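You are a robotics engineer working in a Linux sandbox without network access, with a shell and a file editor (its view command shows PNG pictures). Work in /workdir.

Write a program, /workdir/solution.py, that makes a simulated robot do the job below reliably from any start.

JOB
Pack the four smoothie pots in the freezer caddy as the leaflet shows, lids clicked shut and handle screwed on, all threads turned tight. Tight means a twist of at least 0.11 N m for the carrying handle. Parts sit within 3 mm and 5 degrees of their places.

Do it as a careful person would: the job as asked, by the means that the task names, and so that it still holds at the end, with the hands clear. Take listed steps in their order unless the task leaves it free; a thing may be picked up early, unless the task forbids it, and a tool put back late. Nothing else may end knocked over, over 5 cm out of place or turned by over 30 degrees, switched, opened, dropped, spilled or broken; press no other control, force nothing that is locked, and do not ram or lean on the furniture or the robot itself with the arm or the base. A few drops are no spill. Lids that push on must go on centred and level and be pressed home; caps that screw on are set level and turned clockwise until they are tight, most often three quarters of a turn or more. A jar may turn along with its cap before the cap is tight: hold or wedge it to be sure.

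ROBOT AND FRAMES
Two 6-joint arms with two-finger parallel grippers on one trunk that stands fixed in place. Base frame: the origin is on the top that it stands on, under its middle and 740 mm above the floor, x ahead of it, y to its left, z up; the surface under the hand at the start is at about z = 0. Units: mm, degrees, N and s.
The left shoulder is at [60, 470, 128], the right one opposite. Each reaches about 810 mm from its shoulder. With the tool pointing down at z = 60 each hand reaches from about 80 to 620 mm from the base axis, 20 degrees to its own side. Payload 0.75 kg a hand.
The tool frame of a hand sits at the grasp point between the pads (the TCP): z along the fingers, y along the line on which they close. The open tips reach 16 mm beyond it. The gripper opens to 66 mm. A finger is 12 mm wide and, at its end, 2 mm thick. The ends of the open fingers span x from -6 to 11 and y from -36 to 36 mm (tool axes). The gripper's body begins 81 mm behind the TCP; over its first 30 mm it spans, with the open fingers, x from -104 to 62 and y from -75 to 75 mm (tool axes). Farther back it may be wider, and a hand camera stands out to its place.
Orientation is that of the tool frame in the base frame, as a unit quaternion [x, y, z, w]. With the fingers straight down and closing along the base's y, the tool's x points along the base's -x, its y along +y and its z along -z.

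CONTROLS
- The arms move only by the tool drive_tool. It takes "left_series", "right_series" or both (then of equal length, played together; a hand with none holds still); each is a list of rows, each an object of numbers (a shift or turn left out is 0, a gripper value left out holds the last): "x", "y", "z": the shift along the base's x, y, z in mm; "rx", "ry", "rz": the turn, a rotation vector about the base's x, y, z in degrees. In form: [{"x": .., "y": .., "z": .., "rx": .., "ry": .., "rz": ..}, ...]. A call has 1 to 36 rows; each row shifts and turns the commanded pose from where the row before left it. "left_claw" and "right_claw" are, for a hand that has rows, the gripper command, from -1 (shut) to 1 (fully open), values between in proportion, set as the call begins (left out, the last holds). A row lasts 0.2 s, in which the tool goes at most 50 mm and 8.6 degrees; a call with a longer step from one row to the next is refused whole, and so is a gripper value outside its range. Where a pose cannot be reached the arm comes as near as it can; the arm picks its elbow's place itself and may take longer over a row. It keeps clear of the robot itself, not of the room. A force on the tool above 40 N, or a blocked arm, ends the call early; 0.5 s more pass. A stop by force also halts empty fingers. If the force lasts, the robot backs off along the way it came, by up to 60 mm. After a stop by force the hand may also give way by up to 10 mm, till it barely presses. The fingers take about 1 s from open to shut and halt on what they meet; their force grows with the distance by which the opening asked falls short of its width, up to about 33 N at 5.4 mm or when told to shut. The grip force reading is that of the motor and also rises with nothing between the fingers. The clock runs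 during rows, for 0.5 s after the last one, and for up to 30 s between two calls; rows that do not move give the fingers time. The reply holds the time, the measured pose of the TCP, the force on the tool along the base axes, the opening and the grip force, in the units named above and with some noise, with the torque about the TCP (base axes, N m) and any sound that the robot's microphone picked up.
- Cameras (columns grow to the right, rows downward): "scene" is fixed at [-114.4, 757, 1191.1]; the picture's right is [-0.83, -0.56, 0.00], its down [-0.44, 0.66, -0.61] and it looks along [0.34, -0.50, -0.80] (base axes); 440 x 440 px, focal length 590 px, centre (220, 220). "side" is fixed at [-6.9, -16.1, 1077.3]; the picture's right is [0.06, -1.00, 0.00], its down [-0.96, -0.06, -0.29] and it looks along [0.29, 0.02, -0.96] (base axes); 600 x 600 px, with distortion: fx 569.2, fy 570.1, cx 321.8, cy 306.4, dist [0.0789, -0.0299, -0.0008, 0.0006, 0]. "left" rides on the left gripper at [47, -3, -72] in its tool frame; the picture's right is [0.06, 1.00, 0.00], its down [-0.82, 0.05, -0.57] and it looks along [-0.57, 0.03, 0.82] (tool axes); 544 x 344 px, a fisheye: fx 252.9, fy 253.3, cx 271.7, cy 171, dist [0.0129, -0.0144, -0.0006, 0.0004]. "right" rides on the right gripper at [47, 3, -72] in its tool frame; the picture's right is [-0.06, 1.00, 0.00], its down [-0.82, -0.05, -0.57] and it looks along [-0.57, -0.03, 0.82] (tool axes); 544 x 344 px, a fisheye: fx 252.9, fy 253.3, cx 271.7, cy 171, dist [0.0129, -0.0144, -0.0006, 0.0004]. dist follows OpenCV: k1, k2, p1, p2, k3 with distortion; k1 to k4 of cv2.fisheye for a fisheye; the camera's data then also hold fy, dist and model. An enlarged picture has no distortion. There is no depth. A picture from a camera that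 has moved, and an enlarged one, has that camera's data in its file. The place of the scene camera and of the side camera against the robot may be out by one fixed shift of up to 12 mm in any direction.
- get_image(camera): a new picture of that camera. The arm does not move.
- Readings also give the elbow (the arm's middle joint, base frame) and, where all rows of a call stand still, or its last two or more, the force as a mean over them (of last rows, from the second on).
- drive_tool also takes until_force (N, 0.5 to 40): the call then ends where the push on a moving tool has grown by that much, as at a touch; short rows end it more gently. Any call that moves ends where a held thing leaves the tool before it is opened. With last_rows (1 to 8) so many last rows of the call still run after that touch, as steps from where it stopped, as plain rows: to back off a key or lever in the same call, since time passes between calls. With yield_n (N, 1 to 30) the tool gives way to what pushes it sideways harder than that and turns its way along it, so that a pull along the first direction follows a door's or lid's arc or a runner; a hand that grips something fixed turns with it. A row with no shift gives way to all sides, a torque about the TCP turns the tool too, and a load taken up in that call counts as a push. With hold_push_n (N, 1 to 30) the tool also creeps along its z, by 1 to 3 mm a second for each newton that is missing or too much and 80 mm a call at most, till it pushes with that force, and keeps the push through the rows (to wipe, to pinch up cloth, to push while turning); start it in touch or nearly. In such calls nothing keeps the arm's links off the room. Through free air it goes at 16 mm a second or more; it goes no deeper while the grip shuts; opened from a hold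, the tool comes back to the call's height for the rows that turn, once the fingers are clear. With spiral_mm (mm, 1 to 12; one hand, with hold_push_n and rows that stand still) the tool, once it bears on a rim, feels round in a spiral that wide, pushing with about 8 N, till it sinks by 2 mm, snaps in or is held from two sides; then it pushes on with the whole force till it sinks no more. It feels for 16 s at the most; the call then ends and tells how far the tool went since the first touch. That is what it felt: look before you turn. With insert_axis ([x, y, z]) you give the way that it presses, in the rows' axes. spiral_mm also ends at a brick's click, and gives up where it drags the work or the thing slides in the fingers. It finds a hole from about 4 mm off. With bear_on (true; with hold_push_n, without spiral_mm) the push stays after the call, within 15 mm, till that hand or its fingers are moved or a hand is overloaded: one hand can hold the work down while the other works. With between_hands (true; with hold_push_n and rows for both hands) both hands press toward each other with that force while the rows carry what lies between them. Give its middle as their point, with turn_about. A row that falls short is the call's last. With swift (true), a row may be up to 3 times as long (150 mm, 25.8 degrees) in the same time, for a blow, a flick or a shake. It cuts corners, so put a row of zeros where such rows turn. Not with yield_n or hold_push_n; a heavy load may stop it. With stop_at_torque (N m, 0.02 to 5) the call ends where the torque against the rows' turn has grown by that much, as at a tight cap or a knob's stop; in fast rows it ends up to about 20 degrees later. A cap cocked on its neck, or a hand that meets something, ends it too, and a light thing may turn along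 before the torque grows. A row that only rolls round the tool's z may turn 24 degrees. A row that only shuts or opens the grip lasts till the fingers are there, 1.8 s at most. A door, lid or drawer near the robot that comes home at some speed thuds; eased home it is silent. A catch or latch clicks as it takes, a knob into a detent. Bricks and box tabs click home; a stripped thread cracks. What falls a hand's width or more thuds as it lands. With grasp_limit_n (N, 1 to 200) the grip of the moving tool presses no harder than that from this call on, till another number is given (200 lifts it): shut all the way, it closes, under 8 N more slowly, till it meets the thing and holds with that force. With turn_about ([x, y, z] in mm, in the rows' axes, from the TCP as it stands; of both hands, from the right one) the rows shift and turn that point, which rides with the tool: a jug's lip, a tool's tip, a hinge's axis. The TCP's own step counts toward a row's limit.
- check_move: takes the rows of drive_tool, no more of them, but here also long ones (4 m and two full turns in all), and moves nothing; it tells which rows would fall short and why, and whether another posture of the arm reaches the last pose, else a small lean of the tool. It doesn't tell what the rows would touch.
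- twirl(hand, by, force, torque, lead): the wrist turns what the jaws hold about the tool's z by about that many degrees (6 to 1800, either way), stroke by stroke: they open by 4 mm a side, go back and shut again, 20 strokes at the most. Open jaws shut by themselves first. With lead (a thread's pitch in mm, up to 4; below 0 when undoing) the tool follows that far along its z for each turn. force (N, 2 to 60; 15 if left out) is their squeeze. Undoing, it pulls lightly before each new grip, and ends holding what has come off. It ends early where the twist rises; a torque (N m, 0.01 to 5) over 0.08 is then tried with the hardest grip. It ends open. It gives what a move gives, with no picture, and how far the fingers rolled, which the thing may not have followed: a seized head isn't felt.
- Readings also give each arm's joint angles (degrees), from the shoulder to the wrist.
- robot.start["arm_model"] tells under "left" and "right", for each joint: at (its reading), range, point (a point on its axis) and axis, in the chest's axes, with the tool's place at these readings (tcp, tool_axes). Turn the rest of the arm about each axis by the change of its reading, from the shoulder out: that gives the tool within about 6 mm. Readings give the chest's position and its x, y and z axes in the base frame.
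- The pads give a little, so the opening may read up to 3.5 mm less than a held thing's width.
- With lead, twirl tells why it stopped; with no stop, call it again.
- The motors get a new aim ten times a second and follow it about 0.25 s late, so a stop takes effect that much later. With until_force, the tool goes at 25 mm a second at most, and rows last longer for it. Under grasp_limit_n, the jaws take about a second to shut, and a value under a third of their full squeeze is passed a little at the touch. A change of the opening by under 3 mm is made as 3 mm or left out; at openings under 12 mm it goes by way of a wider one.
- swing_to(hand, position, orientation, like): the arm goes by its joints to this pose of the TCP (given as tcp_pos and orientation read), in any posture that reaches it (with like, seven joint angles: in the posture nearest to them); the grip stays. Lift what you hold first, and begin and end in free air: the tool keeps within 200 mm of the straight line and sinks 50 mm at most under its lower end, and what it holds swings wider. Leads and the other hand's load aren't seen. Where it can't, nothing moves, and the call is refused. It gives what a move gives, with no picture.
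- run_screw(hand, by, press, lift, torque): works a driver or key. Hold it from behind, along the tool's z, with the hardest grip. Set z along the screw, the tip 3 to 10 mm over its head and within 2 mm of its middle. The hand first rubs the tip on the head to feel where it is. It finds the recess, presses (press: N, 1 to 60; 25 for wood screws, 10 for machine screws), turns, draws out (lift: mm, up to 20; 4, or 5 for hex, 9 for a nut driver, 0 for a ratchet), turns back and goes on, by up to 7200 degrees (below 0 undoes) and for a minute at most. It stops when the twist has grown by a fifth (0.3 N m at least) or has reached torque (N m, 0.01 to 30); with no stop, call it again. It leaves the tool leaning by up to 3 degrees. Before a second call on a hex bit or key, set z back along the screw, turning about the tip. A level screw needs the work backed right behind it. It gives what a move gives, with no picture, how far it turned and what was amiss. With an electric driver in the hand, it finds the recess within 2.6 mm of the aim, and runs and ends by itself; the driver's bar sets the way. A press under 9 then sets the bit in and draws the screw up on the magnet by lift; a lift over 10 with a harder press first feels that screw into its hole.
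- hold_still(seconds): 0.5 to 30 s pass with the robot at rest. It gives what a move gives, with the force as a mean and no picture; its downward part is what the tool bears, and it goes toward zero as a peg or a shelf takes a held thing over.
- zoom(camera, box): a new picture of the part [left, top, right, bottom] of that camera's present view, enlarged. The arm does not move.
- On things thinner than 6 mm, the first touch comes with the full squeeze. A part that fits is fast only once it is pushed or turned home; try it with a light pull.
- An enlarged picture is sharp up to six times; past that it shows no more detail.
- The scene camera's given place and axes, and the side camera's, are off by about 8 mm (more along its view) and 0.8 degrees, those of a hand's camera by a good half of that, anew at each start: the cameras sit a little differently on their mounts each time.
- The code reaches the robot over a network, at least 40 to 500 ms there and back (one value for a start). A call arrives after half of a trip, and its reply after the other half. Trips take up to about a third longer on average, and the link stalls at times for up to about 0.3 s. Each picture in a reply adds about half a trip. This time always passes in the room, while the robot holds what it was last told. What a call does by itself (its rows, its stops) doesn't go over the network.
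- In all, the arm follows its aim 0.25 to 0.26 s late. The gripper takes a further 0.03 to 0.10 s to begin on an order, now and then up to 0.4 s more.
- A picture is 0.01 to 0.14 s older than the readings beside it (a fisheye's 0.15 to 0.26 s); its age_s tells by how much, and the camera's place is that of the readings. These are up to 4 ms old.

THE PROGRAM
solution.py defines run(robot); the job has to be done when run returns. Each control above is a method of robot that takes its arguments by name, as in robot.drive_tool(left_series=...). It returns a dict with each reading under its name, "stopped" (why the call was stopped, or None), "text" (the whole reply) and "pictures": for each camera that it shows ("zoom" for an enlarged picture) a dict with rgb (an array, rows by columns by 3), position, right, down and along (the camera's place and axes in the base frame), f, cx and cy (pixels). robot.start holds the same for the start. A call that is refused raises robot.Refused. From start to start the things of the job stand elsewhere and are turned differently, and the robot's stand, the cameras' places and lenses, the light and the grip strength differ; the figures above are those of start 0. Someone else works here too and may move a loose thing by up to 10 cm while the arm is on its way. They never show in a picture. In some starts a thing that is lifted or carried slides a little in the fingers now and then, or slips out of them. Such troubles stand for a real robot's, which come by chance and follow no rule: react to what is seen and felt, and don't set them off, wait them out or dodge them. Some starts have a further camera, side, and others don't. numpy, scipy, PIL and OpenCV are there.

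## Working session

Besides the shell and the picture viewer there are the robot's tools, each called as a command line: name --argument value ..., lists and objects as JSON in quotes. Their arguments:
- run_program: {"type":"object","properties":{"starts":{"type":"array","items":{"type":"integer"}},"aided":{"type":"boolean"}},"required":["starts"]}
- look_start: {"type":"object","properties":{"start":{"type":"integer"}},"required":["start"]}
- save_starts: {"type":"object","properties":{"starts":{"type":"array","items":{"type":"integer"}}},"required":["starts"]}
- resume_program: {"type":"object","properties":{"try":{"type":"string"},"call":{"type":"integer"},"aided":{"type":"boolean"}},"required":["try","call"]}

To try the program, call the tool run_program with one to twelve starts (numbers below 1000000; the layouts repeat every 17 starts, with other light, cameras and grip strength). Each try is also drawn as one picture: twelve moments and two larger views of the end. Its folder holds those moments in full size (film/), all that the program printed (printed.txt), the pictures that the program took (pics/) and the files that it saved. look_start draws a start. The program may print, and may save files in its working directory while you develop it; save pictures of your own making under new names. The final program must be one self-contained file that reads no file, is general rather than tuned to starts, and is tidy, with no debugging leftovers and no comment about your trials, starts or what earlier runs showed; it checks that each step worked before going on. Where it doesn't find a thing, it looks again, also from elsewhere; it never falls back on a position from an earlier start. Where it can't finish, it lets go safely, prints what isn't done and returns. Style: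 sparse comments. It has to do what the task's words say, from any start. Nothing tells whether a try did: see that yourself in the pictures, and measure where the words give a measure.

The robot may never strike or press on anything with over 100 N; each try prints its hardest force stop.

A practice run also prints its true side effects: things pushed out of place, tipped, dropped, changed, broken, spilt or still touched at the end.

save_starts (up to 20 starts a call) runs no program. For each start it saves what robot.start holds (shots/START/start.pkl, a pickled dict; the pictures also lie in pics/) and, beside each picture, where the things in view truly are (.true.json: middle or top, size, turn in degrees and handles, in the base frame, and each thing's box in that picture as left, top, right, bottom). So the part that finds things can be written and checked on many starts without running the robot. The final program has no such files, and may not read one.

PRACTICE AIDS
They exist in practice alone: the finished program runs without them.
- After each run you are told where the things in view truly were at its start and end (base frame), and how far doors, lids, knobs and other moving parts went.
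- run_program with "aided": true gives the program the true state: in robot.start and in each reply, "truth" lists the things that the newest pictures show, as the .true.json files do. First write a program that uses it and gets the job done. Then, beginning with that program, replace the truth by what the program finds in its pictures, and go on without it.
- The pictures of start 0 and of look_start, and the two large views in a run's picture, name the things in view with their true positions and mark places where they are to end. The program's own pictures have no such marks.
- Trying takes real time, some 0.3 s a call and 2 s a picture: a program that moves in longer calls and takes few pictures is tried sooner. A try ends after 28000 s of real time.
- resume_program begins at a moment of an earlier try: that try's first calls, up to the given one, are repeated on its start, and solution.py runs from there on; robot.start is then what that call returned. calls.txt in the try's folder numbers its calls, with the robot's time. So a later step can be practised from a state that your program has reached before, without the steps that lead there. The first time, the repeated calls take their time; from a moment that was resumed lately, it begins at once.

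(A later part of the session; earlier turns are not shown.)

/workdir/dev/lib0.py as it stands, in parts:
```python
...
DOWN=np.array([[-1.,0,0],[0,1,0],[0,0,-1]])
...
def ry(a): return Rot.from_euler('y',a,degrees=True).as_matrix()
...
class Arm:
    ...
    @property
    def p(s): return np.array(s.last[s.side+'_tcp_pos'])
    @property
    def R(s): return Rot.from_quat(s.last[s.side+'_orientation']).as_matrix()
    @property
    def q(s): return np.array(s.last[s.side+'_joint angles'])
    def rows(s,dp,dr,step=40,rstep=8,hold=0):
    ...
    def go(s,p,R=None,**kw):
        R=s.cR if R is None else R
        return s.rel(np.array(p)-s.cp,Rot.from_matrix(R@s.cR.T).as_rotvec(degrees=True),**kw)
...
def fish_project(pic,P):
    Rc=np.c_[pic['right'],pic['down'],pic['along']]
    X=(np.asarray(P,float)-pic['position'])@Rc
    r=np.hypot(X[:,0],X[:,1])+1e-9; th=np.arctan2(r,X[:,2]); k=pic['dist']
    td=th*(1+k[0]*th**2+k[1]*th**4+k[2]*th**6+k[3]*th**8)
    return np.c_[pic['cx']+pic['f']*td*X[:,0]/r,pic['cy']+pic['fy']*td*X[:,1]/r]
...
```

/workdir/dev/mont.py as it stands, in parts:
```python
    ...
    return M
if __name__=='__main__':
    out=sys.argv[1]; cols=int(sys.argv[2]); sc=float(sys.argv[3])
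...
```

View /workdir/dev/m1.png

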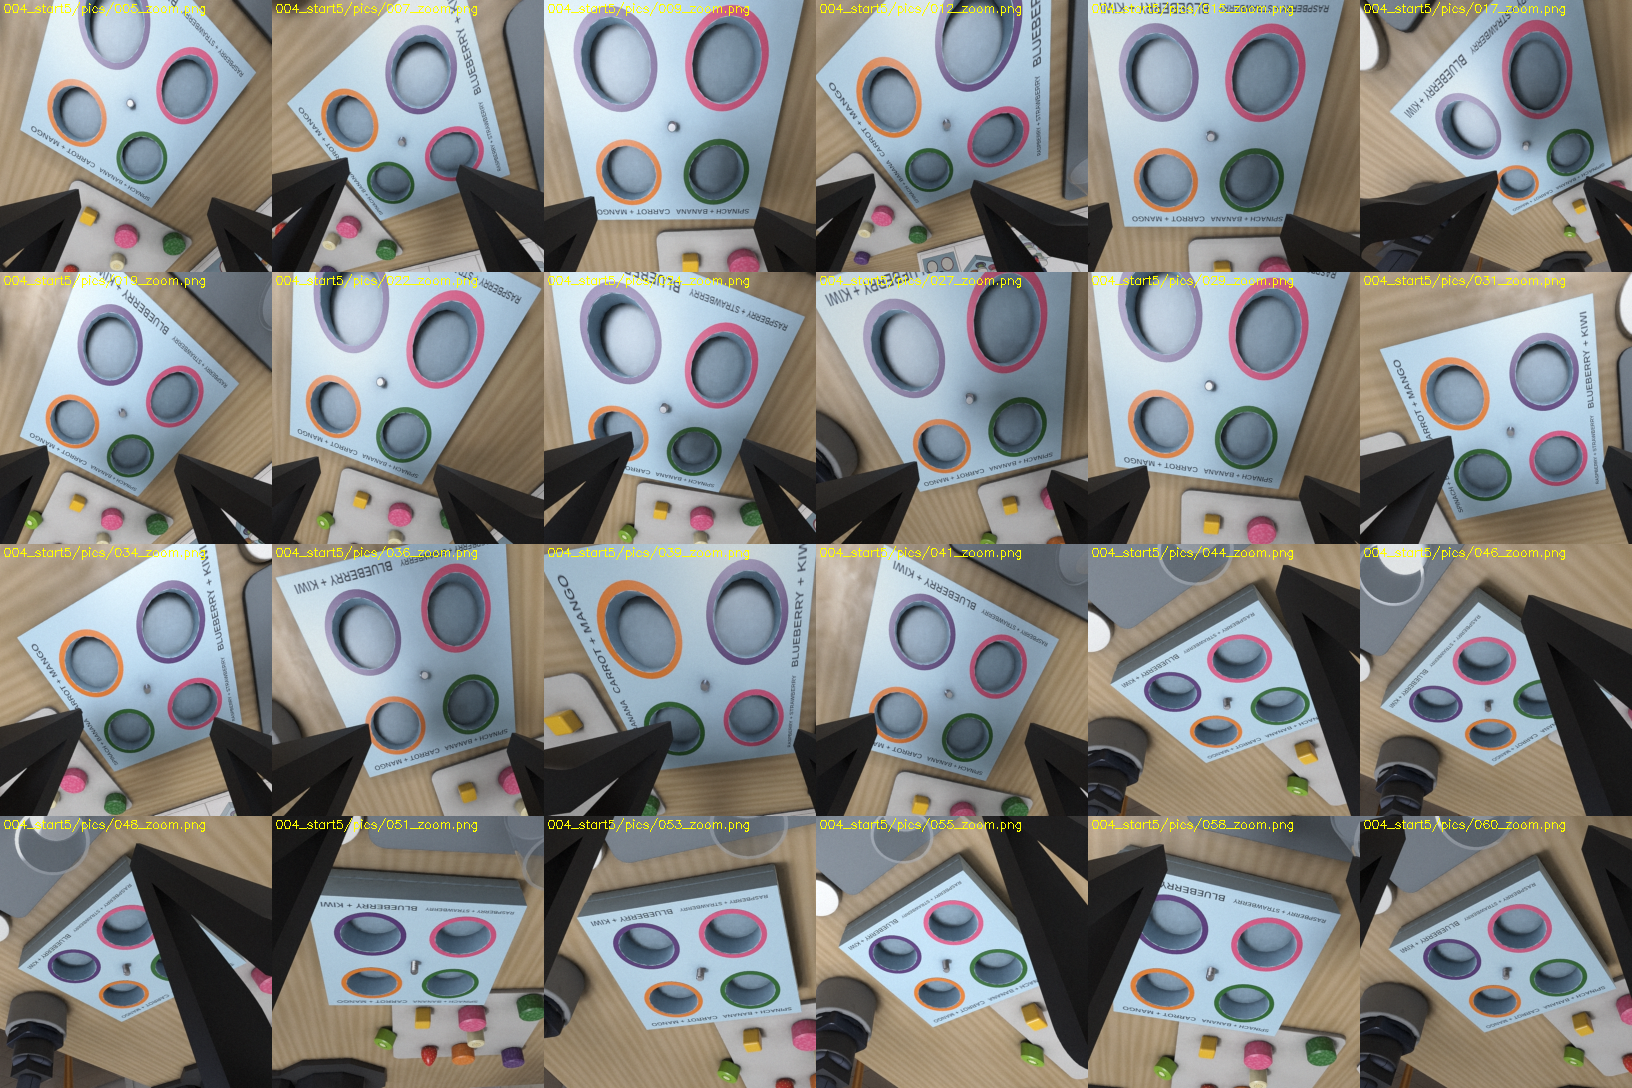

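```bash
cd /workdir; cat > dev/cad0.py <<'EOF'
import numpy as np, cv2, pickle, sys
from scipy.spatial.transform import Rotation as Rot
from scipy.optimize import least_squares
from scipy import ndimage as ndi
def T(R=np.eye(3),p=(0,0,0)):
    M=np.eye(4); M[:3,:3]=R; M[:3,3]=p; return M
def inv(M): return T(M[:3,:3].T,-M[:3,:3].T@M[:3,3])
def ap(M,P): return np.asarray(P)@M[:3,:3].T+M[:3,3]
def tw(v): return T(Rot.from_rotvec(v[3:],degrees=True).as_matrix(),v[:3])
def untw(M): return np.r_[M[:3,3],Rot.from_matrix(M[:3,:3]).as_rotvec(degrees=True)]
def rz(a): return Rot.from_euler('z',a,degrees=True).as_matrix()
def campose(p):
    R=np.c_[p['right'],p['down'],p['along']]; U,_,V=np.linalg.svd(R); return T(U@V,p['position'])
def proj(p,X): return np.stack([p['cx']+p['f']*X[...,0]/X[...,2],p['cy']+p['f']*X[...,1]/X[...,2]],-1)
def samp(img,uv): 
    return cv2.remap(img,(uv[...,0]-.5).astype(np.float32),(uv[...,1]-.5).astype(np.float32),cv2.INTER_LINEAR,borderMode=cv2.BORDER_CONSTANT,borderValue=0)
SG=np.array([[-1,1],[1,1],[-1,-1],[1,-1]])
def ringmaps(rgb):
    f=rgb.astype(np.float32)+8
    l=np.log(f); a=l[...,0]-l[...,1]; b=l[...,2]-l[...,1]
    m=(a<-.03)&(b>0)&(f[...,1]>110)
    a=a-np.median(a[m]); b=b-np.median(b[m])
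    ang=np.degrees(np.arctan2(b,a)); s=np.hypot(a,b)
    out=[]
    for h,w in((-105,35),(-42,14),(2,22),(45,22)):
        d=(ang-h+180)%360-180
        out.append((np.clip(s/.25,0,1)*np.exp(-(d/w)**2/2)*(f.max(-1)>60)).astype(np.float32))
    return out
def coarse(p,C,H=34):
    g=np.arange(-160,160,2.); X,Y=np.meshgrid(g,g)
    P=np.stack([X,Y,0*X+H],-1); uv=proj(p,ap(inv(C),P))
    k=np.hypot(*np.meshgrid(np.arange(-22,23)*2.,np.arange(-22,23)*2.))
    ker=((k>27)&(k<34))/((k>27)&(k<34)).sum()-.5*(k<24)/(k<24).sum()-.5*((k>37)&(k<44))/((k>37)&(k<44)).sum()
    rs=[cv2.filter2D(samp(m,uv),-1,ker.astype(np.float32)) for m in ringmaps(p['rgb'])]
    md=[ndi.maximum_filter(r,9) for r in rs]
    tot=sum(np.roll(m,(-int(22.5*s[1]),-int(22.5*s[0])),(0,1)) for m,s in zip(md,SG))
    iy,ix=np.unravel_index(np.argmax(ndi.gaussian_filter(tot,2)),tot.shape)
    pts=[]
    for r,s in zip(rs,SG):
        cy,cx=iy+int(22.5*s[1]),ix+int(22.5*s[0]); w=r[cy-7:cy+8,cx-7:cx+8]; a,b=np.unravel_index(np.argmax(w),w.shape)
        pts.append([g[cx-7+b],g[cy-7+a],H])
    uv=proj(p,ap(inv(C),np.array(pts)))
    M=np.c_[SG*45.,[H]*4]
    f=lambda v:np.r_[(proj(p,ap(inv(C@tw(v)),M))-uv).ravel()/3,v[3:]/5]
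    return C@tw(least_squares(f,np.zeros(6)).x)
def model(G):
    sx,sy,ro,half,H=G
    a=np.radians(np.arange(0,360,5.)); n=np.c_[np.cos(a),np.sin(a),0*a]
    P=[np.array([s[0]*sx,s[1]*sy,H])+ro*n for s in SG]; N=[n]*4
    t=np.linspace(-85,85,36)
    for k in range(4):
        P.append(np.c_[0*t+half,t,0*t+H]@rz(90*k).T); N.append(np.tile([1.,0,0],(36,1))@rz(90*k).T)
    return np.concatenate(P),np.concatenate(N)
def edges(p,C,G,rng):
    P,N=model(G); Ci=inv(C)
    uv=proj(p,ap(Ci,P)); tv=proj(p,ap(Ci,P+.1*np.cross([0,0,1],N)))-uv; nv=proj(p,ap(Ci,P+.1*N))-uv
    n=np.c_[tv[:,1],-tv[:,0]]; n/=np.linalg.norm(n,axis=1)[:,None]; n*=np.sign((n*nv).sum(1))[:,None]
    s=np.arange(-rng-2,rng+2.01,.5)
    img=p['rgb'].astype(np.float32)
    prof=samp(img,uv[:,None]+s[None,:,None]*n[:,None])
    d=ndi.gaussian_filter1d(prof,1.6,axis=1,order=1)
    g=d[...,1]+d[...,2]; g[144*2:]*=-1
    g=g[:,4:-4]; s=s[4:-4]
    i=np.clip(g.argmax(1),1,len(s)-2); r=np.arange(len(i))
    den=g[r,i-1]-2*g[r,i]+g[r,i+1]; off=s[i]+.25*(g[r,i-1]-g[r,i+1])/np.where(den<0,den,-1e9)
    ok=(g[r,i]>3)&(prof.max(2).min(1)>35)&(abs(off)<rng)
    return uv+off[:,None]*n,n,ok
def refine(p,C,G):
    for rng in(14,8,4,3):
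        e,n,ok=edges(p,C,G,rng); P,_=model(G)
        if rng>8: ok[288:]=False
        f=lambda v:((proj(p,ap(inv(C@tw(v)),P[ok]))-e[ok])*n[ok]).sum(1)
        r=least_squares(f,np.zeros(6),loss='cauchy',f_scale=rng/6); C=C@tw(r.x)
    return C,(e,n,ok),np.median(abs(r.fun))
if __name__=='__main__':
    G=np.array([45,45,33.,95,34.])
    for fn in sys.argv[1:]:
        D=pickle.load(open(fn,'rb')); cad=[t for t in D['start']['truth'] if 'caddy' in t['name']][0]
        W=T(rz(cad['yaw']),cad['centre'][:2]+[0])
        for l in D['log']:
            p=l['pic']
            if p is None: continue
            C0=inv(W)@campose(p)
            try:
                C,E,res=refine(p,coarse(p,C0),G)
            except Exception as ex: print('fail',ex); continue
            l['C']=W@C; l['E']=E; l['res']=res; l['Cc']=C
            tool=T(Rot.from_quat(l['r'][l['side']+'_orientation']).as_matrix(),l['r'][l['side']+'_tcp_pos'])
            true=W@C@inv(campose(p))@tool
            print(l['side'][0],'%.2f'%res,E[2].sum(),np.round(true[:3,3]-tool[:3,3],1),np.round(untw(true@inv(tool))[3:],1),l['r'][l['side']+'_joint angles'])
        pickle.dump(D,open(fn.replace('.pkl','_fit.pkl'),'wb'))
        L=[l for l in D['log'] if 'C' in l and l['res']<.6]
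        def f(g):
            P,_=model([g[0],g[1],g[2],95,34]); out=[]
            for l in L:
                e,n,ok=l['E']; h=lambda v:((proj(l['pic'],ap(inv(l['Cc']@tw(v)),P[ok]))-e[ok])*n[ok]).sum(1)
                r0=h(np.zeros(6)); J=np.array([(h(1e-3*x)-r0)/1e-3 for x in np.eye(6)]).T; w=1/(1+(l.setdefault('r0',r0)/.6)**2)**.5
                out.append(w*(r0-J@np.linalg.lstsq(J*w[:,None],r0*w,rcond=None)[0]))
            return np.concatenate(out)
        print('geom',least_squares(f,G[:3],diff_step=1e-3).x)
EOF
python3 dev/cad0.py runs/004_start0/calib.pkl
```

```text
l 0.96 360 [ 5.8 -3.1 -5.4] [ 0.3 -0.   0.4] [64.7, 48.8, 0.0, 13.1, 1.0, 117.9, 6.2]
l 0.82 383 [ 5.9 -0.7 -6.1] [ 0.1 -0.2  0.1] [62.1, 23.0, 0.0, 73.1, 9.2, 82.0, 29.5]
l 1.01 381 [-0.9 -5.3 -3.2] [ 0.6 -1.2  0.2] [67.1, 33.8, 0.0, 44.5, 1.5, 102.3, -25.6]
l 0.76 370 [ 7.3 -1.3 -5. ] [ 0.2 -0.2  0. ] [67.5, 28.3, 0.0, 65.0, 0.4, 80.0, 36.8]
l 1.06 389 [-2.4 -4.9 -3.6] [ 0.4 -1.4  0.3] [68.3, 30.3, 0.0, 46.7, 1.6, 103.5, -23.8]
l 0.68 392 [ 0.  -4.3 -4.5] [0.2 0.2 0. ] [65.1, 22.5, 0.0, 76.7, 3.6, 71.8, -57.6]
l 0.84 409 [ 5.6 -3.  -5.2] [ 0.2 -0.1  0.1] [68.6, 25.6, 0.0, 58.6, 0.9, 95.5, 8.6]
l 1.10 337 [ 1.5 -4.7 -3.2] [ 0.5 -1.   0.2] [62.3, 41.5, 0.0, 36.7, 10.2, 103.0, -8.9]
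l 0.88 348 [ 4.  -4.2 -4.1] [ 0.9 -0.1  0.1] [64.2, 32.5, 0.0, 60.5, 1.4, 89.3, -13.1]
l 0.89 381 [ 1.3 -4.7 -4.8] [ 0.3 -0.1  0.1] [66.7, 22.8, 0.0, 67.1, 1.9, 82.1, -38.1]
l 1.05 336 [ 4.6 -9.  -4. ] [1.7 0.3 0.1] [66.1, 38.9, 0.0, 35.4, 1.3, 106.1, -17.2]
l 0.88 408 [ 6.3  1.1 -6.3] [ 0.1 -0.1  0.1] [65.1, 28.1, 0.0, 56.4, 7.0, 102.3, 51.8]
l 0.78 401 [ 7.  -0.6 -5.8] [ 0.3 -0.2  0.1] [69.0, 26.1, 0.0, 61.8, 0.3, 93.6, 43.0]
l 0.92 406 [ 2.3 -4.4 -5.3] [ 0.3 -0.   0.1] [73.9, 33.5, 0.0, 48.6, -10.5, 99.4, -33.0]
l 0.87 361 [ 7.   1.8 -5.5] [ 0.2 -0.2  0.1] [65.4, 24.9, 0.0, 69.5, -0.3, 86.9, 56.1]
l 0.91 402 [ 4.9 -3.4 -5.7] [ 0.2 -0.   0.1] [72.5, 33.0, 0.0, 44.1, -7.0, 110.5, -0.3]
l 0.68 418 [-1.6 -0.8 -2.2] [ 0.5 -0.1  0.1] [43.9, 2.2, 0.0, 93.5, 1.3, 87.3, -75.8]
l 0.61 363 [-3.3 -2.7 -5.4] [0.3 0.2 0.1] [43.1, 15.2, 0.0, 73.8, 3.1, 96.7, -95.4]
l 0.66 332 [-1.4 -0.1 -1.6] [ 0.7 -0.  -0. ] [44.7, 6.3, 0.0, 95.0, 1.1, 82.0, -89.3]
l 0.56 418 [ 2.4 -3.7 -5.3] [ 0.3  0.  -0. ] [55.0, -17.9, 0.0, 125.6, -2.1, 69.1, -16.9]
l 0.62 427 [-0.  -4.1 -5.2] [0.3 0.1 0. ] [38.7, -5.8, 0.0, 99.6, 1.3, 86.9, -56.9]
l 0.59 422 [-2.2 -2.  -5.8] [0.4 0.2 0.1] [43.3, 7.1, 0.0, 90.3, -10.2, 90.2, -82.8]
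l 0.73 368 [ 5.6 -0.  -4.6] [ 0.1  0.4 -0.4] [61.5, -3.1, 0.0, 108.4, 1.1, 75.7, -0.8]
l 0.59 432 [-1.  -3.5 -5.5] [0.3 0.1 0. ] [47.5, 7.1, 0.0, 92.5, -1.8, 83.7, -66.7]
l 0.57 432 [-1.4 -4.1 -4.9] [0.3 0.2 0. ] [25.2, -16.0, 0.0, 113.0, 1.1, 85.3, -77.4]
l 0.62 403 [-1.  -1.3 -3.9] [0.3 0.1 0. ] [42.7, -8.1, 0.0, 115.2, 7.7, 75.1, -64.9]
r 0.93 369 [-3.6  4.9  1.2] [2.1 0.4 3.8] [67.7, 48.6, 0.0, 17.9, 0.2, 113.0, 35.0]
r 0.80 391 [-3.6  6.3 -0.5] [1.9 0.5 3.9] [67.6, 51.3, 0.0, 13.3, 0.2, 117.4, 12.5]
r 0.72 386 [-5.   5.5 -2. ] [1.9 0.9 3.3] [67.9, 31.2, 0.0, 67.1, -3.7, 82.2, 112.8]
r 1.17 352 [-2.8  3.7 -0.7] [1.7 1.5 3.9] [68.4, 33.4, 0.0, 48.8, -6.9, 96.1, 52.1]
r 0.76 378 [-5.   5.  -1.5] [2.1 0.2 3.5] [67.9, 32.6, 0.0, 51.2, 3.8, 97.1, -11.2]
r 0.74 403 [-4.8  4.7 -1.3] [1.6 0.4 3.4] [67.0, 24.2, 0.0, 73.2, -5.7, 73.1, 106.2]
r 0.97 361 [-1.   6.4 -0.8] [1.4 1.7 3.6] [65.7, 39.6, 0.0, 38.9, -1.1, 98.6, 66.5]
r 1.00 374 [-4.4  4.8  0.1] [ 2.2 -0.2  3.2] [65.3, 25.9, 0.0, 61.2, 9.6, 83.7, 47.4]
r 0.76 395 [-5.1  4.9 -1.4] [2.  0.2 3.4] [68.8, 34.1, 0.0, 54.5, 2.6, 89.0, 18.5]
r 0.84 384 [-4.7  4.3 -2.8] [2.2 1.2 3.5] [66.8, 37.1, 0.0, 47.6, -0.6, 104.4, 68.0]
r 0.77 402 [-5.2  4.9 -1.4] [2.  0.3 3.5] [67.5, 31.7, 0.0, 51.3, 2.3, 96.2, 18.5]
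r 0.72 379 [-5.3  5.2 -1.5] [2.4 0.7 3.3] [67.7, 39.8, 0.0, 46.7, 4.4, 93.3, 121.1]
r 0.81 396 [-4.8  4.7 -1.3] [2.  0.2 3.5] [66.8, 35.0, 0.0, 48.5, 2.9, 96.1, 9.6]
r 0.76 378 [-5.   4.7 -3.2] [1.4 1.5 3.7] [72.4, 34.4, 0.0, 53.0, -13.7, 96.0, 123.0]
r 1.05 356 [-5.9  7.6 -1. ] [0.7 0.3 3.5] [69.7, 37.5, 0.0, 44.1, 0.3, 95.2, 46.4]
r 0.78 377 [-4.9  5.2 -1.8] [1.6 0.5 3.6] [69.6, 38.6, 0.0, 47.6, -5.0, 93.6, 3.8]
r 0.25 125 [-1.8  4.7 -2.7] [ 1.9 -0.7  2.8] [38.7, -8.2, 0.0, 119.1, 1.5, 71.8, 3.3]
r 0.30 204 [-5.9  4.   2. ] [1.3 0.9 2.7] [69.8, -11.3, 0.0, 119.4, 0.3, 69.0, 47.6]
r 0.35 227 [-0.6  4.8 -6. ] [ 1.9 -1.4  3.3] [24.3, -14.8, 0.0, 109.3, 3.5, 83.8, -7.6]
r 0.35 205 [-2.7  5.3 -1.8] [1.5 0.  3. ] [64.6, -21.3, 0.0, 129.3, -1.7, 61.4, 32.4]
r 0.51 306 [-2.5  4.6 -0.8] [2.  0.4 3.1] [60.4, -5.3, 0.0, 103.0, 2.2, 79.5, 17.3]
r 0.53 330 [-1.5  4.9 -0.6] [ 2.  -1.2  2.7] [47.0, 4.1, 0.0, 98.2, 11.5, 73.0, -27.0]
geom [44.18164909 44.08013355 32.93645054]
```

```bash
cd /workdir; sed -i 's/G=np.array(\[45,45,33.,95,34.\])/G=np.array([44,44,33.,95,34.])/; s/SG\*45\./SG*44./; s/22\.5/22/g' dev/cad0.py; python3 dev/cad0.py runs/004_start0/calib.pkl runs/004_start5/calib.pkl | awk '{print $1,$2}' | tr '\n' ' '
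cat > dev/kin0.py <<'EOF'
import sys; sys.path.insert(0,'/workdir/dev')
from cad0 import *
J6=[0,1,3,4,5,6]
class Kin:
    def __init__(s,start,side):
        m=start['arm_model'][side]; s.at=np.array(m['at'])[J6]; s.pt=np.array(m['point'])[J6]+start['chest position']
        s.ax=np.array(m['axis'])[J6]; s.ax/=np.linalg.norm(s.ax,axis=1)[:,None]
        U,_,V=np.linalg.svd(np.array(m['tool_axes']).T); s.T0=T(U@V,np.array(m['tcp'])+start['chest position'])
    def fk(s,q,full=False):
        M=np.eye(4); pts=[]; axs=[]
        for a,p,d in zip(s.ax,s.pt,q-s.at):
            pts.append(ap(M,p)); axs.append(M[:3,:3]@a)
            R=Rot.from_rotvec(a*d,degrees=True).as_matrix(); M=M@T(R,p-R@p)
        return (M@s.T0,np.array(pts),np.array(axs)) if full else M@s.T0
    def jac(s,q):
        M,pts,axs=s.fk(q,True)
        return np.r_[np.cross(axs,M[:3,3]-pts).T*np.pi/180,axs.T]
    def ik(s,M,q):
        q=np.array(q,float)
        for _ in range(30):
            F=s.fk(q); e=np.r_[M[:3,3]-F[:3,3],untw(M@inv(F))[3:]]
            d=np.linalg.solve(s.jac(q),e); q+=d*min(1,15/abs(d).max())
            if abs(d).max()<1e-4: break
        return q
def tool(r,s): return T(Rot.from_quat(r[s+'_orientation']).as_matrix(),r[s+'_tcp_pos'])
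np.set_printoptions(suppress=True,linewidth=200,precision=2)
if __name__=='__main__':
  for fn in sys.argv[1:]:
    D=pickle.load(open(fn,'rb'))
    for side in('left','right'):
        K=Kin(D['start'],side); L=[l for l in D['log'] if l['side']==side and 'C' in l and l['res']<.45]
        print(fn,side,len(L))
        for l in L:
            l['q']=np.array(l['r'][side+'_joint angles'])[J6]; l['T']=tool(l['r'],side); l['qr']=K.ik(l['T'],l['q']); l['M']=inv(l['T'])@campose(l['pic'])
        print('fk err',np.abs([untw(inv(K.fk(l['q']))@l['T']) for l in L]).max(0),'mount spread',np.std([untw(l['M']) for l in L],0))
        def f(v):
            out=[]
            for l in L:
                Tt=K.fk(l['qr']+v[:6]); Wd=tw([v[12],v[13],v[14],0,0,v[15]])
                e=inv(Tt@tw(v[6:12])@l['M'])@Wd@l['C']; out.append(untw(e)*[1,1,1,3,3,3])
            return np.r_[np.concatenate(out),v[9:12]*1,v[12:16]*[2,2,.3,2]]
        r=least_squares(f,np.zeros(16),loss='soft_l1'); v=r.x; print('off',v[:6],'mount',v[6:12],'world',v[12:]); print('rms',np.sqrt((r.fun[:-7].reshape(-1,6)**2).mean(0))/[1,1,1,3,3,3])
        for l in L:
            Wd=tw([v[12],v[13],v[14],0,0,v[15]]); qt=K.ik(Wd@l['C']@inv(tw(v[6:12])@l['M']),l['qr']); qc=K.ik(T(l['cR'],l['cp']),l['qr'])
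            print(' q',np.round(l['q']),'true-read',qt-l['qr'],'cmd-read',qc-l['qr'])
EOF
echo; python3 dev/kin0.py runs/004_start0/calib_fit.pkl
```

```text
l 0.15 l 0.15 l 0.14 l 0.15 l 0.15 l 0.16 l 0.11 l 0.14 l 0.17 l 0.15 l 0.15 l 0.13 l 0.13 l 0.16 l 0.16 l 0.12 l 0.17 l 0.15 l 0.18 l 0.16 l 0.18 l 0.18 l 0.16 l 0.17 l 0.17 l 0.19 r 0.15 r 0.16 r 0.20 r 0.17 r 0.16 r 0.17 r 0.16 r 0.19 r 0.18 r 0.18 r 0.13 r 0.15 r 0.14 r 0.14 r 0.19 r 0.17 r 0.09 r 0.13 r 0.12 r 0.14 r 0.15 r 0.13 geom [44.10106122 l 0.13 l 0.15 l 0.15 l 0.17 l 0.14 l 0.14 l 0.13 l 0.12 l 0.18 l 0.14 l 0.13 l 0.15 l 0.14 l 0.18 l 0.19 l 0.13 l 0.19 l 0.14 l 0.18 l 0.19 l 0.21 l 0.19 l 0.20 l 0.18 l 0.22 l 0.22 r 0.15 r 0.16 r 0.18 r 0.16 r 0.16 r 0.13 r 0.14 r 0.17 r 0.15 r 0.16 r 0.13 r 0.16 r 0.12 r 0.13 r 0.18 r 0.14 r 0.18 r 0.09 r 0.16 r 0.09 r 0.09 r 0.12 geom [44.10177589 
runs/004_start0/calib_fit.pkl left 26
fk err [0.41 0.64 0.66 0.14 0.15 0.19] mount spread [0.23 0.17 0.13 0.06 0.06 0.05]
off [-0.15  0.02  0.26 -0.24 -0.02 -0.18] mount [-5.58  1.26  4.3   0.13 -0.1  -0.  ] world [ 0.06  0.68 -0.05 -0.1 ]
rms [0.32 0.22 0.21 0.04 0.04 0.04]
 q [ 65.  49.  13.   1. 118.   6.] true-read [-0.19 -1.55  3.4  -0.24 -1.56 -0.1 ] cmd-read [ 0.95  0.97  0.   -0.98 -0.78 -2.2 ]
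 q [62. 23. 73.  9. 82. 30.] true-read [-0.14 -0.05  0.38 -0.22 -0.12 -0.19] cmd-read [ 0.86  1.19 -3.97 -0.26  1.16 -0.91]
 q [ 67.  34.  44.   2. 102. -26.] true-read [-0.2   0.08  0.09 -0.2   0.05 -0.2 ] cmd-read [ 1.28  3.59 -5.48 -1.62  1.27 -1.55]
 q [68. 28. 65.  0. 80. 37.] true-read [-0.12  0.11  0.08 -0.28  0.07 -0.14] cmd-read [ 0.83  1.24 -4.57 -0.67  1.62 -1.3 ]
 q [ 68.  30.  47.   2. 104. -24.] true-read [-0.17  0.08  0.05 -0.22  0.11 -0.19] cmd-read [ 1.22  3.57 -5.26 -1.6   1.22 -1.68]
 q [ 65.  22.  77.   4.  72. -58.] true-read [-0.14  0.06  0.18 -0.27  0.05 -0.18] cmd-read [ 1.18  0.18 -2.25 -1.62 -1.1  -0.6 ]
 q [69. 26. 59.  1. 96.  9.] true-read [-0.15  0.02  0.19 -0.29  0.03 -0.2 ] cmd-read [ 1.04  3.8  -5.54 -1.03  2.12 -1.15]
 q [ 62.  42.  37.  10. 103.  -9.] true-read [-0.19  0.02  0.22 -0.2  -0.04 -0.2 ] cmd-read [  1.     6.32 -11.27  -1.02   4.54  -1.12]
 q [ 64.  32.  60.   1.  89. -13.] true-read [-0.17 -0.03  0.35 -0.23 -0.11 -0.09] cmd-read [ 1.18  0.89 -4.34 -1.35  1.17 -1.31]
 q [ 67.  23.  67.   2.  82. -38.] true-read [-0.19  0.02  0.27 -0.24 -0.02 -0.21] cmd-read [ 1.37  0.4  -2.82 -1.6  -0.19 -0.88]
 q [ 66.  39.  35.   1. 106. -17.] true-read [-0.17 -0.18  0.57 -0.21 -0.24 -0.22] cmd-read [ 0.84  5.57 -9.64 -1.27  3.61 -1.49]
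 q [ 65.  28.  56.   7. 102.  52.] true-read [-0.11  0.02  0.26 -0.25 -0.04 -0.16] cmd-read [ 0.4   1.87 -5.39  0.38  2.28 -1.4 ]
 q [69. 26. 62.  0. 94. 43.] true-read [-0.13  0.14  0.14 -0.25  0.04 -0.1 ] cmd-read [ 0.75  1.53 -4.59 -0.28  1.63 -1.61]
 q [ 74.  34.  49. -10.  99. -33.] true-read [-0.18  0.17 -0.08 -0.23  0.23 -0.23] cmd-read [ 0.95  3.43 -5.02 -1.45  1.14 -1.95]
 q [65. 25. 70. -0. 87. 56.] true-read [-0.16  0.08  0.19 -0.21 -0.01 -0.23] cmd-read [ 0.25  1.16 -4.14  0.47  1.68 -1.67]
 q [ 72.  33.  44.  -7. 110.  -0.] true-read [-0.15  0.06  0.17 -0.22  0.03 -0.17] cmd-read [ 0.84  4.48 -6.98 -1.22  2.75 -2.14]
 q [ 44.   2.  94.   1.  87. -76.] true-read [-0.13  0.03  0.28 -0.26 -0.04 -0.18] cmd-read [ 2.08 -0.61  0.06 -1.4  -2.47 -0.37]
 q [ 43.  15.  74.   3.  97. -95.] true-read [-0.16  0.06  0.29 -0.19 -0.09 -0.19] cmd-read [ 1.48  0.87 -0.49 -0.59 -2.18 -0.78]
 q [ 45.   6.  95.   1.  82. -89.] true-read [-0.16  0.19  0.14 -0.18 -0.02 -0.26] cmd-read [ 1.98 -0.73  0.05 -1.14 -2.63  0.05]
 q [ 55. -18. 126.  -2.  69. -17.] true-read [ 0.01 -0.04  0.35 -0.31 -0.03 -0.03] cmd-read [ 2.65  1.57 -0.96 -1.73 -1.3   0.91]
 q [ 39.  -6. 100.   1.  87. -57.] true-read [-0.06 -0.03  0.3  -0.28 -0.   -0.1 ] cmd-read [ 2.38  1.6  -0.82 -1.29 -1.45  0.09]
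 q [ 43.   7.  90. -10.  90. -83.] true-read [-0.15  0.01  0.27 -0.23  0.   -0.19] cmd-read [ 2.14  1.16 -0.48 -1.22 -1.87 -0.04]
 q [ 62.  -3. 108.   1.  76.  -1.] true-read [-0.06 -0.02  0.36 -0.3  -0.11 -0.08] cmd-read [ 1.58  1.33 -1.79 -1.13 -0.49 -0.25]
 q [ 48.   7.  92.  -2.  84. -67.] true-read [-0.12  0.06  0.22 -0.25 -0.01 -0.18] cmd-read [ 1.78  1.7  -1.34 -1.49 -1.43 -0.48]
 q [ 25. -16. 113.   1.  85. -77.] true-read [-0.04 -0.03  0.25 -0.3   0.04 -0.09] cmd-read [ 3.04 -0.65  0.86 -1.2  -2.46  1.14]
 q [ 43.  -8. 115.   8.  75. -65.] true-read [-0.08 -0.01  0.31 -0.29 -0.02 -0.09] cmd-read [ 2.65  2.   -0.82 -1.18 -2.48  0.47]
runs/004_start0/calib_fit.pkl right 22
fk err [0.45 0.59 0.44 0.16 0.12 0.11] mount spread [0.17 0.25 0.53 0.17 0.05 0.04]
off [ 0.33 -0.13  0.09  1.27 -1.69 -3.51] mount [ 0.03 -0.45  1.14  0.21  0.27 -0.  ] world [-0.01  0.6   1.51  0.43]
rms [0.29 0.59 0.45 0.08 0.05 0.07]
 q [ 68.  49.  18.   0. 113.  35.] true-read [ 0.26 -0.31 -0.06  1.34 -1.71 -3.42] cmd-read [ 0.5   0.54 -0.   -0.12 -0.04 -0.75]
 q [ 68.  51.  13.   0. 117.  12.] true-read [ 0.33  1.08 -2.43  1.37 -0.44 -3.39] cmd-read [  0.72   1.4   -5.01  -3.13   5.52 -46.42]
 q [ 68.  31.  67.  -4.  82. 113.] true-read [ 0.29 -0.06  0.02  1.33 -1.7  -3.61] cmd-read [ -1.55  -1.22  -2.69   3.81   3.35 -47.32]
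 q [68. 33. 49. -7. 96. 52.] true-read [ 0.36 -0.29  0.45  1.25 -1.93 -3.46] cmd-read [ -0.05   4.45  -9.85  -0.21   8.67 -46.39]
 q [ 68.  33.  51.   4.  97. -11.] true-read [ 0.36 -0.23  0.3   1.25 -1.81 -3.49] cmd-read [  1.35  -0.43  -4.13  -3.93   3.63 -44.68]
 q [ 67.  24.  73.  -6.  73. 106.] true-read [ 0.28 -0.12  0.12  1.36 -1.67 -3.61] cmd-read [ -1.39  -0.47  -3.1    3.77   3.85 -48.11]
 q [66. 40. 39. -1. 99. 66.] true-read [ 0.37 -0.14  0.14  1.22 -1.77 -3.49] cmd-read [ -0.49   6.13 -13.4    1.05  10.27 -45.94]
 q [65. 26. 61. 10. 84. 47.] true-read [ 0.31 -0.15  0.11  1.31 -1.67 -3.56] cmd-read [ -0.     0.98  -6.33  -0.23   6.96 -45.  ]
 q [69. 34. 54.  3. 89. 18.] true-read [ 0.38 -0.19  0.27  1.26 -1.84 -3.49] cmd-read [  1.05   2.93  -7.    -2.6    6.52 -44.92]
 q [ 67.  37.  48.  -1. 104.  68.] true-read [ 0.29 -0.22  0.31  1.32 -1.85 -3.55] cmd-read [ -0.58   3.9   -8.46   1.07   7.63 -45.45]
 q [68. 32. 51.  2. 96. 18.] true-read [ 0.37 -0.23  0.28  1.28 -1.82 -3.49] cmd-read [  0.73   0.75  -5.94  -2.35   6.09 -45.01]
 q [ 68.  40.  47.   4.  93. 121.] true-read [ 0.29 -0.12  0.16  1.38 -1.74 -3.54] cmd-read [ -1.44   0.88  -2.87   4.32   2.47 -46.23]
 q [67. 35. 48.  3. 96. 10.] true-read [ 0.33 -0.23  0.29  1.28 -1.8  -3.52] cmd-read [  0.83   0.44  -5.48  -2.88   5.51 -44.79]
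 q [ 72.  34.  53. -14.  96. 123.] true-read [ 0.29 -0.18  0.21  1.36 -1.81 -3.52] cmd-read [ -1.47   0.19  -2.27   3.74   2.23 -46.46]
 q [70. 38. 44.  0. 95. 46.] true-read [ 0.37 -0.36  0.52  1.25 -1.96 -3.49] cmd-read [ -0.2    4.74 -10.2   -0.29   8.69 -45.6 ]
 q [70. 39. 48. -5. 94.  4.] true-read [ 0.35 -0.17  0.19  1.31 -1.77 -3.49] cmd-read [  1.19   1.5   -3.32  -3.37   3.98 -44.85]
 q [ 39.  -8. 119.   2.  72.   3.] true-read [ 0.37 -0.09  0.09  1.21 -1.79 -3.46] cmd-read [  1.26   0.26  -1.53  -3.21   2.72 -43.12]
 q [ 70. -11. 119.   0.  69.  48.] true-read [ 0.33 -0.1   0.05  1.25 -1.61 -3.49] cmd-read [  0.18   2.    -3.29  -0.28   4.12 -45.02]
 q [ 24. -15. 109.   4.  84.  -8.] true-read [ 0.27  0.14 -0.34  1.14 -1.35 -3.6 ] cmd-read [  1.74   1.22  -2.08  -3.51   2.51 -43.4 ]
 q [ 65. -21. 129.  -2.  61.  32.] true-read [ 0.42 -0.1   0.04  1.2  -1.64 -3.37] cmd-read [  1.23   1.98  -1.62  -2.07   3.62 -43.34]
 q [ 60.  -5. 103.   2.  80.  17.] true-read [ 0.39 -0.14  0.13  1.21 -1.76 -3.45] cmd-read [  1.01   1.73  -2.74  -2.33   3.87 -44.24]
 q [ 47.   4.  98.  12.  73. -27.] true-read [ 0.27 -0.07 -0.02  1.27 -1.56 -3.57] cmd-read [  1.91   0.05  -1.49  -4.7    0.92 -41.93]
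```

```bash
cd /workdir; python3 dev/kin0.py runs/004_start5/calib_fit.pkl | grep -v '^ q'; cat > solution.py <<'EOF'
import sys,os,time
sys.path.insert(0,'/workdir/dev')
from lib0 import *
from kin0 import *
def run(robot):
    log=[]
    A=Arm(robot,'left'); K=Kin(robot.start,'left')
    def rec(tag,qc):
        r=A.last; q=K.ik(tool(r,'left'),A.q[J6]); J=K.jac(q)
        tau=J[:3].T@np.array(r['left_contact_force'])*180/np.pi/1000+J[3:].T@np.array(r['left_moment'])
        print(tag,r['clock'],'cmd-q',qc-q,'tau',tau,'perr',A.p-A.cp,r['stopped'] or '')
        log.append((tag,qc.copy(),q,tau))
    def goq(qc,**kw):
        M=K.fk(qc); A.go(M[:3,3],M[:3,:3],**kw)
    rec('start',K.ik(tool(robot.start,'left'),A.q[J6]))
    M=T(rz(-55)@ry(-20)@DOWN,[330,60,150]); q0=K.ik(M,A.q[J6]); print(q0)
    goq(q0); rec('go',q0)
    A.last=robot.hold_still(seconds=2); rec('hold',q0)
    A.last=robot.hold_still(seconds=10); rec('hold',q0)
    for d in (3,3.2,3.4,3.0,2.6,2.2,1.8,1.4,1.0,0.5,0,-3,-3.2,-2.8,-2.4,-2,-1.5,-1,0,1):
        qc=q0+d*np.array([1,-1,1,1,1,1]); goq(qc); rec('d%.1f'%d,qc)
    A.last=robot.swing_to(hand='left',position=list(M[:3,3]),orientation=list(Rot.from_matrix(M[:3,:3]).as_quat())); A.cp=M[:3,3]; A.cR=M[:3,:3]; rec('swing',q0); print(A.last['text'][:200])
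    for d in (3,-3,0):
        qc=q0+d*np.array([1,-1,1,1,1,1]); goq(qc); rec('d%.1f'%d,qc)
    for P in ([250,250,120],[420,-50,120],[130,200,80]):
        M=T(rz(np.degrees(np.arctan2(P[1]-470,P[0]-60)))@ry(-25)@DOWN,P); q0=K.ik(M,A.q[J6]); print(q0)
        goq(q0); rec('go',q0)
        for d in (3,0,-3,0):
            qc=q0+d*np.array([1,-1,1,1,1,1]); goq(qc,step=5); rec('d%.1f'%d,qc)
    pickle.dump(log,open('fric.pkl','wb'))
EOF
```

```text
runs/004_start5/calib_fit.pkl left 26
fk err [0.61 0.59 0.48 0.13 0.16 0.12] mount spread [0.23 0.15 0.16 0.05 0.07 0.05]
off [ 0.58  0.27 -0.22 -1.82  0.31 -0.48] mount [-1.24 -0.52  1.51  0.2  -0.08 -0.  ] world [0.05 0.65 0.59 0.  ]
rms [0.27 0.32 0.21 0.07 0.05 0.03]
runs/004_start5/calib_fit.pkl right 22
fk err [0.39 0.45 0.46 0.12 0.16 0.14] mount spread [0.22 0.22 0.32 0.08 0.08 0.06]
off [-0.13 -0.36 -0.02  1.43 -1.07 -4.42] mount [ 3.49  1.24 -5.14 -0.36 -0.05  0.  ] world [-0.02  0.42  1.61  0.16]
rms [0.45 0.54 0.26 0.12 0.12 0.11]
```

run_program --starts '[0]'

```text
start 0: the program ran to its end; ended at 71 s after 42 calls; force stops 0; side effects: none; picture: runs/005_start0/film.png
truly, at the start (base frame, mm): freezer caddy middle [251.0, 6.0, 24.0], turned -170.0 degrees; freezer pot middle [467.0, 333.0, 39.0], turned 172.0 degrees; frozen spinach block middle [237.0, -195.0, 19.0], turned -163.0 degrees; banana chunk middle [346.0, -229.0, 20.0], turned -16.0 degrees; freezer pot middle [440.0, 180.0, 39.0], turned -90.0 degrees; frozen carrot block middle [298.0, -317.0, 19.0], turned 88.0 degrees; mango cube middle [133.0, -161.0, 11.0], turned 3.0 degrees; freezer pot middle [350.0, 270.0, 39.0], turned -90.0 degrees; frozen raspberry block middle [467.0, -186.0, 19.0], turned -164.0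 degrees; hulled strawberry middle [420.0, -296.0, 22.0], turned 130.0 degrees; freezer pot middle [350.0, 197.0, 39.0], turned 68.0 degrees; frozen blueberry block middle [437.0, -370.0, 16.0], turned -41.0 degrees; kiwi chunk middle [369.0, -340.0, 17.0], turned -179.0 degrees; pot lid middle [342.0, 385.0, 14.0], turned 6.0 degrees; pot lid middle [209.0, 365.0, 13.0], turned 175.0 degrees; pot lid middle [199.0, 265.0, 11.0], turned 100.0 degrees
truly, at the end (base frame, mm): freezer caddy middle [251.0, 6.0, 24.0], turned -170.0 degrees; freezer pot middle [467.0, 333.0, 39.0], turned 172.0 degrees; frozen spinach block middle [237.0, -195.0, 19.0], turned -163.0 degrees; banana chunk middle [346.0, -229.0, 20.0], turned -16.0 degrees; freezer pot middle [440.0, 180.0, 39.0], turned -90.0 degrees; frozen carrot block middle [298.0, -317.0, 19.0], turned 88.0 degrees; mango cube middle [133.0, -161.0, 11.0], turned 3.0 degrees; freezer pot middle [350.0, 270.0, 39.0], turned -90.0 degrees; frozen raspberry block middle [467.0, -186.0, 19.0], turned -164.0 degrees; hulled strawberry middle [420.0, -296.0, 22.0], turned 130.0 degrees; freezer pot middle [350.0, 197.0, 39.0], turned 68.0 degrees; frozen blueberry block middle [437.0, -370.0, 16.0], turned -41.0 degrees; kiwi chunk middle [369.0, -340.0, 17.0], turned -179.0 degrees; pot lid middle [342.0, 385.0, 14.0], turned 6.0 degrees; pot lid middle [209.0, 365.0, 13.0], turned 175.0 degrees; pot lid middle [199.0, 265.0, 11.0], turned 100.0 degrees
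rr [-3.8  2.6 -7. ] 
clock: 33.5
left_tcp_pos: [326.2, 62.6, 143.0]
left_orientation: [0.455, 0.876, -0.076, 0.143]
left_contact_force: [-7.8, 11.2, -2.2]
left_moment: [0.1, 0.15, 0.04]
left_width: 66.0
left_gripper_force
d3.0 34.6 cmd-q [ 0.11 -2.53  0.23  0.24 -0.02  0.03] tau [ 0.33  0.56 -4.54  0.09 -3.62 -0.04] perr [  2.23  -0.65 -19.34] 
d-3.0 35.8 cmd-q [-0.23 -0.3  -0.47 -0.09 -0.77 -0.47] tau [0.02 0.89 4.79 0.22 3.3  0.05] perr [-4.38  2.33 -6.75] 
d0.0 36.8 cmd-q [ 0.17 -2.62  0.21  0.21  0.14  0.02] tau [ 0.4   0.5  -4.5  -0.   -3.6  -0.09] perr [  2.8  -0.5 -21. ] 
[ 49.13 -23.72 138.45   0.04  40.33  -0.13]
go 38.7 cmd-q [-0.1  -1.42  0.19 -0.23 -0.48  0.37] tau [ 0.53  0.13 -3.65  0.19 -1.94 -0.03] perr [-1.3 -0.1 -6.7] 
d3.0 40.7 cmd-q [-0.04 -1.35  0.08  0.67  0.09 -0.58] tau [-0.3  -0.11 -3.5  -0.21 -2.41 -0.06] perr [ 1.31  0.67 -5.74] 
d0.0 42.7 cmd-q [-0.16  0.1  -0.67 -0.04 -0.53 -0.17] tau [0.27 0.78 4.05 0.25 2.43 0.09] perr [-4.1  3.4 -4.4] 
d-3.0 44.8 cmd-q [ 0.03  0.21 -0.85 -0.59 -0.16  0.62] tau [ 0.3   0.62  3.85  0.1   2.29 -0.03] perr [-4.25  2.89 -4.56] 
d0.0 46.8 cmd-q [ 0.34 -1.38  0.01  0.05  0.03  0.27] tau [-0.1   0.02 -3.97 -0.12 -2.48 -0.04] perr [ 1.3  1.3 -6.9] 
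[55.29 42.99 48.1   0.01 63.97 -0.07]
go 49.2 cmd-q [ 0.24  0.2  -1.7   0.11  0.3  -0.34] tau [ 0.18  2.21  5.68 -0.    4.4   0.02] perr [-0.2  5.6 -8.7] 
d3.0 51.9 cmd-q [ 0.15 -2.89 -0.29  0.22  0.17  0.1 ] tau [-0.36 -0.79 -6.29 -0.09 -5.84 -0.05] perr [  1.33   2.28 -32.63] 
d0.0 54.5 cmd-q [-0.04 -0.2  -1.02 -0.27  0.07 -0.  ] tau [0.65 0.89 3.69 0.27 3.37 0.05] perr [-2.9  1.9 -8.9] 
d-3.0 57.1 cmd-q [-0.04 -0.55 -0.26 -0.46 -0.6   0.26] tau [-0.1   2.53  6.13  0.15  4.87  0.04] perr [-3.19  1.2  -9.06] 
d0.0 59.8 cmd-q [ 0.2  -2.74 -0.86  0.11  0.76  0.08] tau [-0.16 -0.69 -6.14 -0.16 -5.75 -0.07] perr [  1.1   2.9 -34.8] 
[ 75.42 -21.42 145.45   0.05  31.02  -0.14]
go 62.4 cmd-q [ 0.71 -1.51  0.25 -0.73 -0.16  1.1 ] tau [-0.5   0.22 -3.45 -0.1  -1.85  0.05] perr [ 2.   0.8 -6.1] 
d3.0 64.5 cmd-q [ 0.48 -1.13 -0.1  -0.34  0.29  1.07] tau [-0.01 -0.16 -4.02 -0.06 -2.53 -0.09] perr [ 1.31  1.   -5.12] 
d0.0 66.5 cmd-q [ 0.03  0.13 -0.7   0.06 -0.38  0.07] tau [-0.13  0.4   2.67  0.05  1.67  0.08] perr [-1.1  5.3 -4. ] 
d-3.0 68.5 cmd-q [-0.06  0.21 -0.81 -0.1  -0.36  0.23] tau [0.06 0.58 3.91 0.15 2.26 0.07] perr [-2.15  5.46 -4.28] 
d0.0 70.5 cmd-q [ 0.4  -1.25 -0.09 -0.33  0.27  0.66] tau [-0.24  0.23 -3.69 -0.2  -2.46 -0.08] perr [ 1.1  1.1 -6.2]
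```

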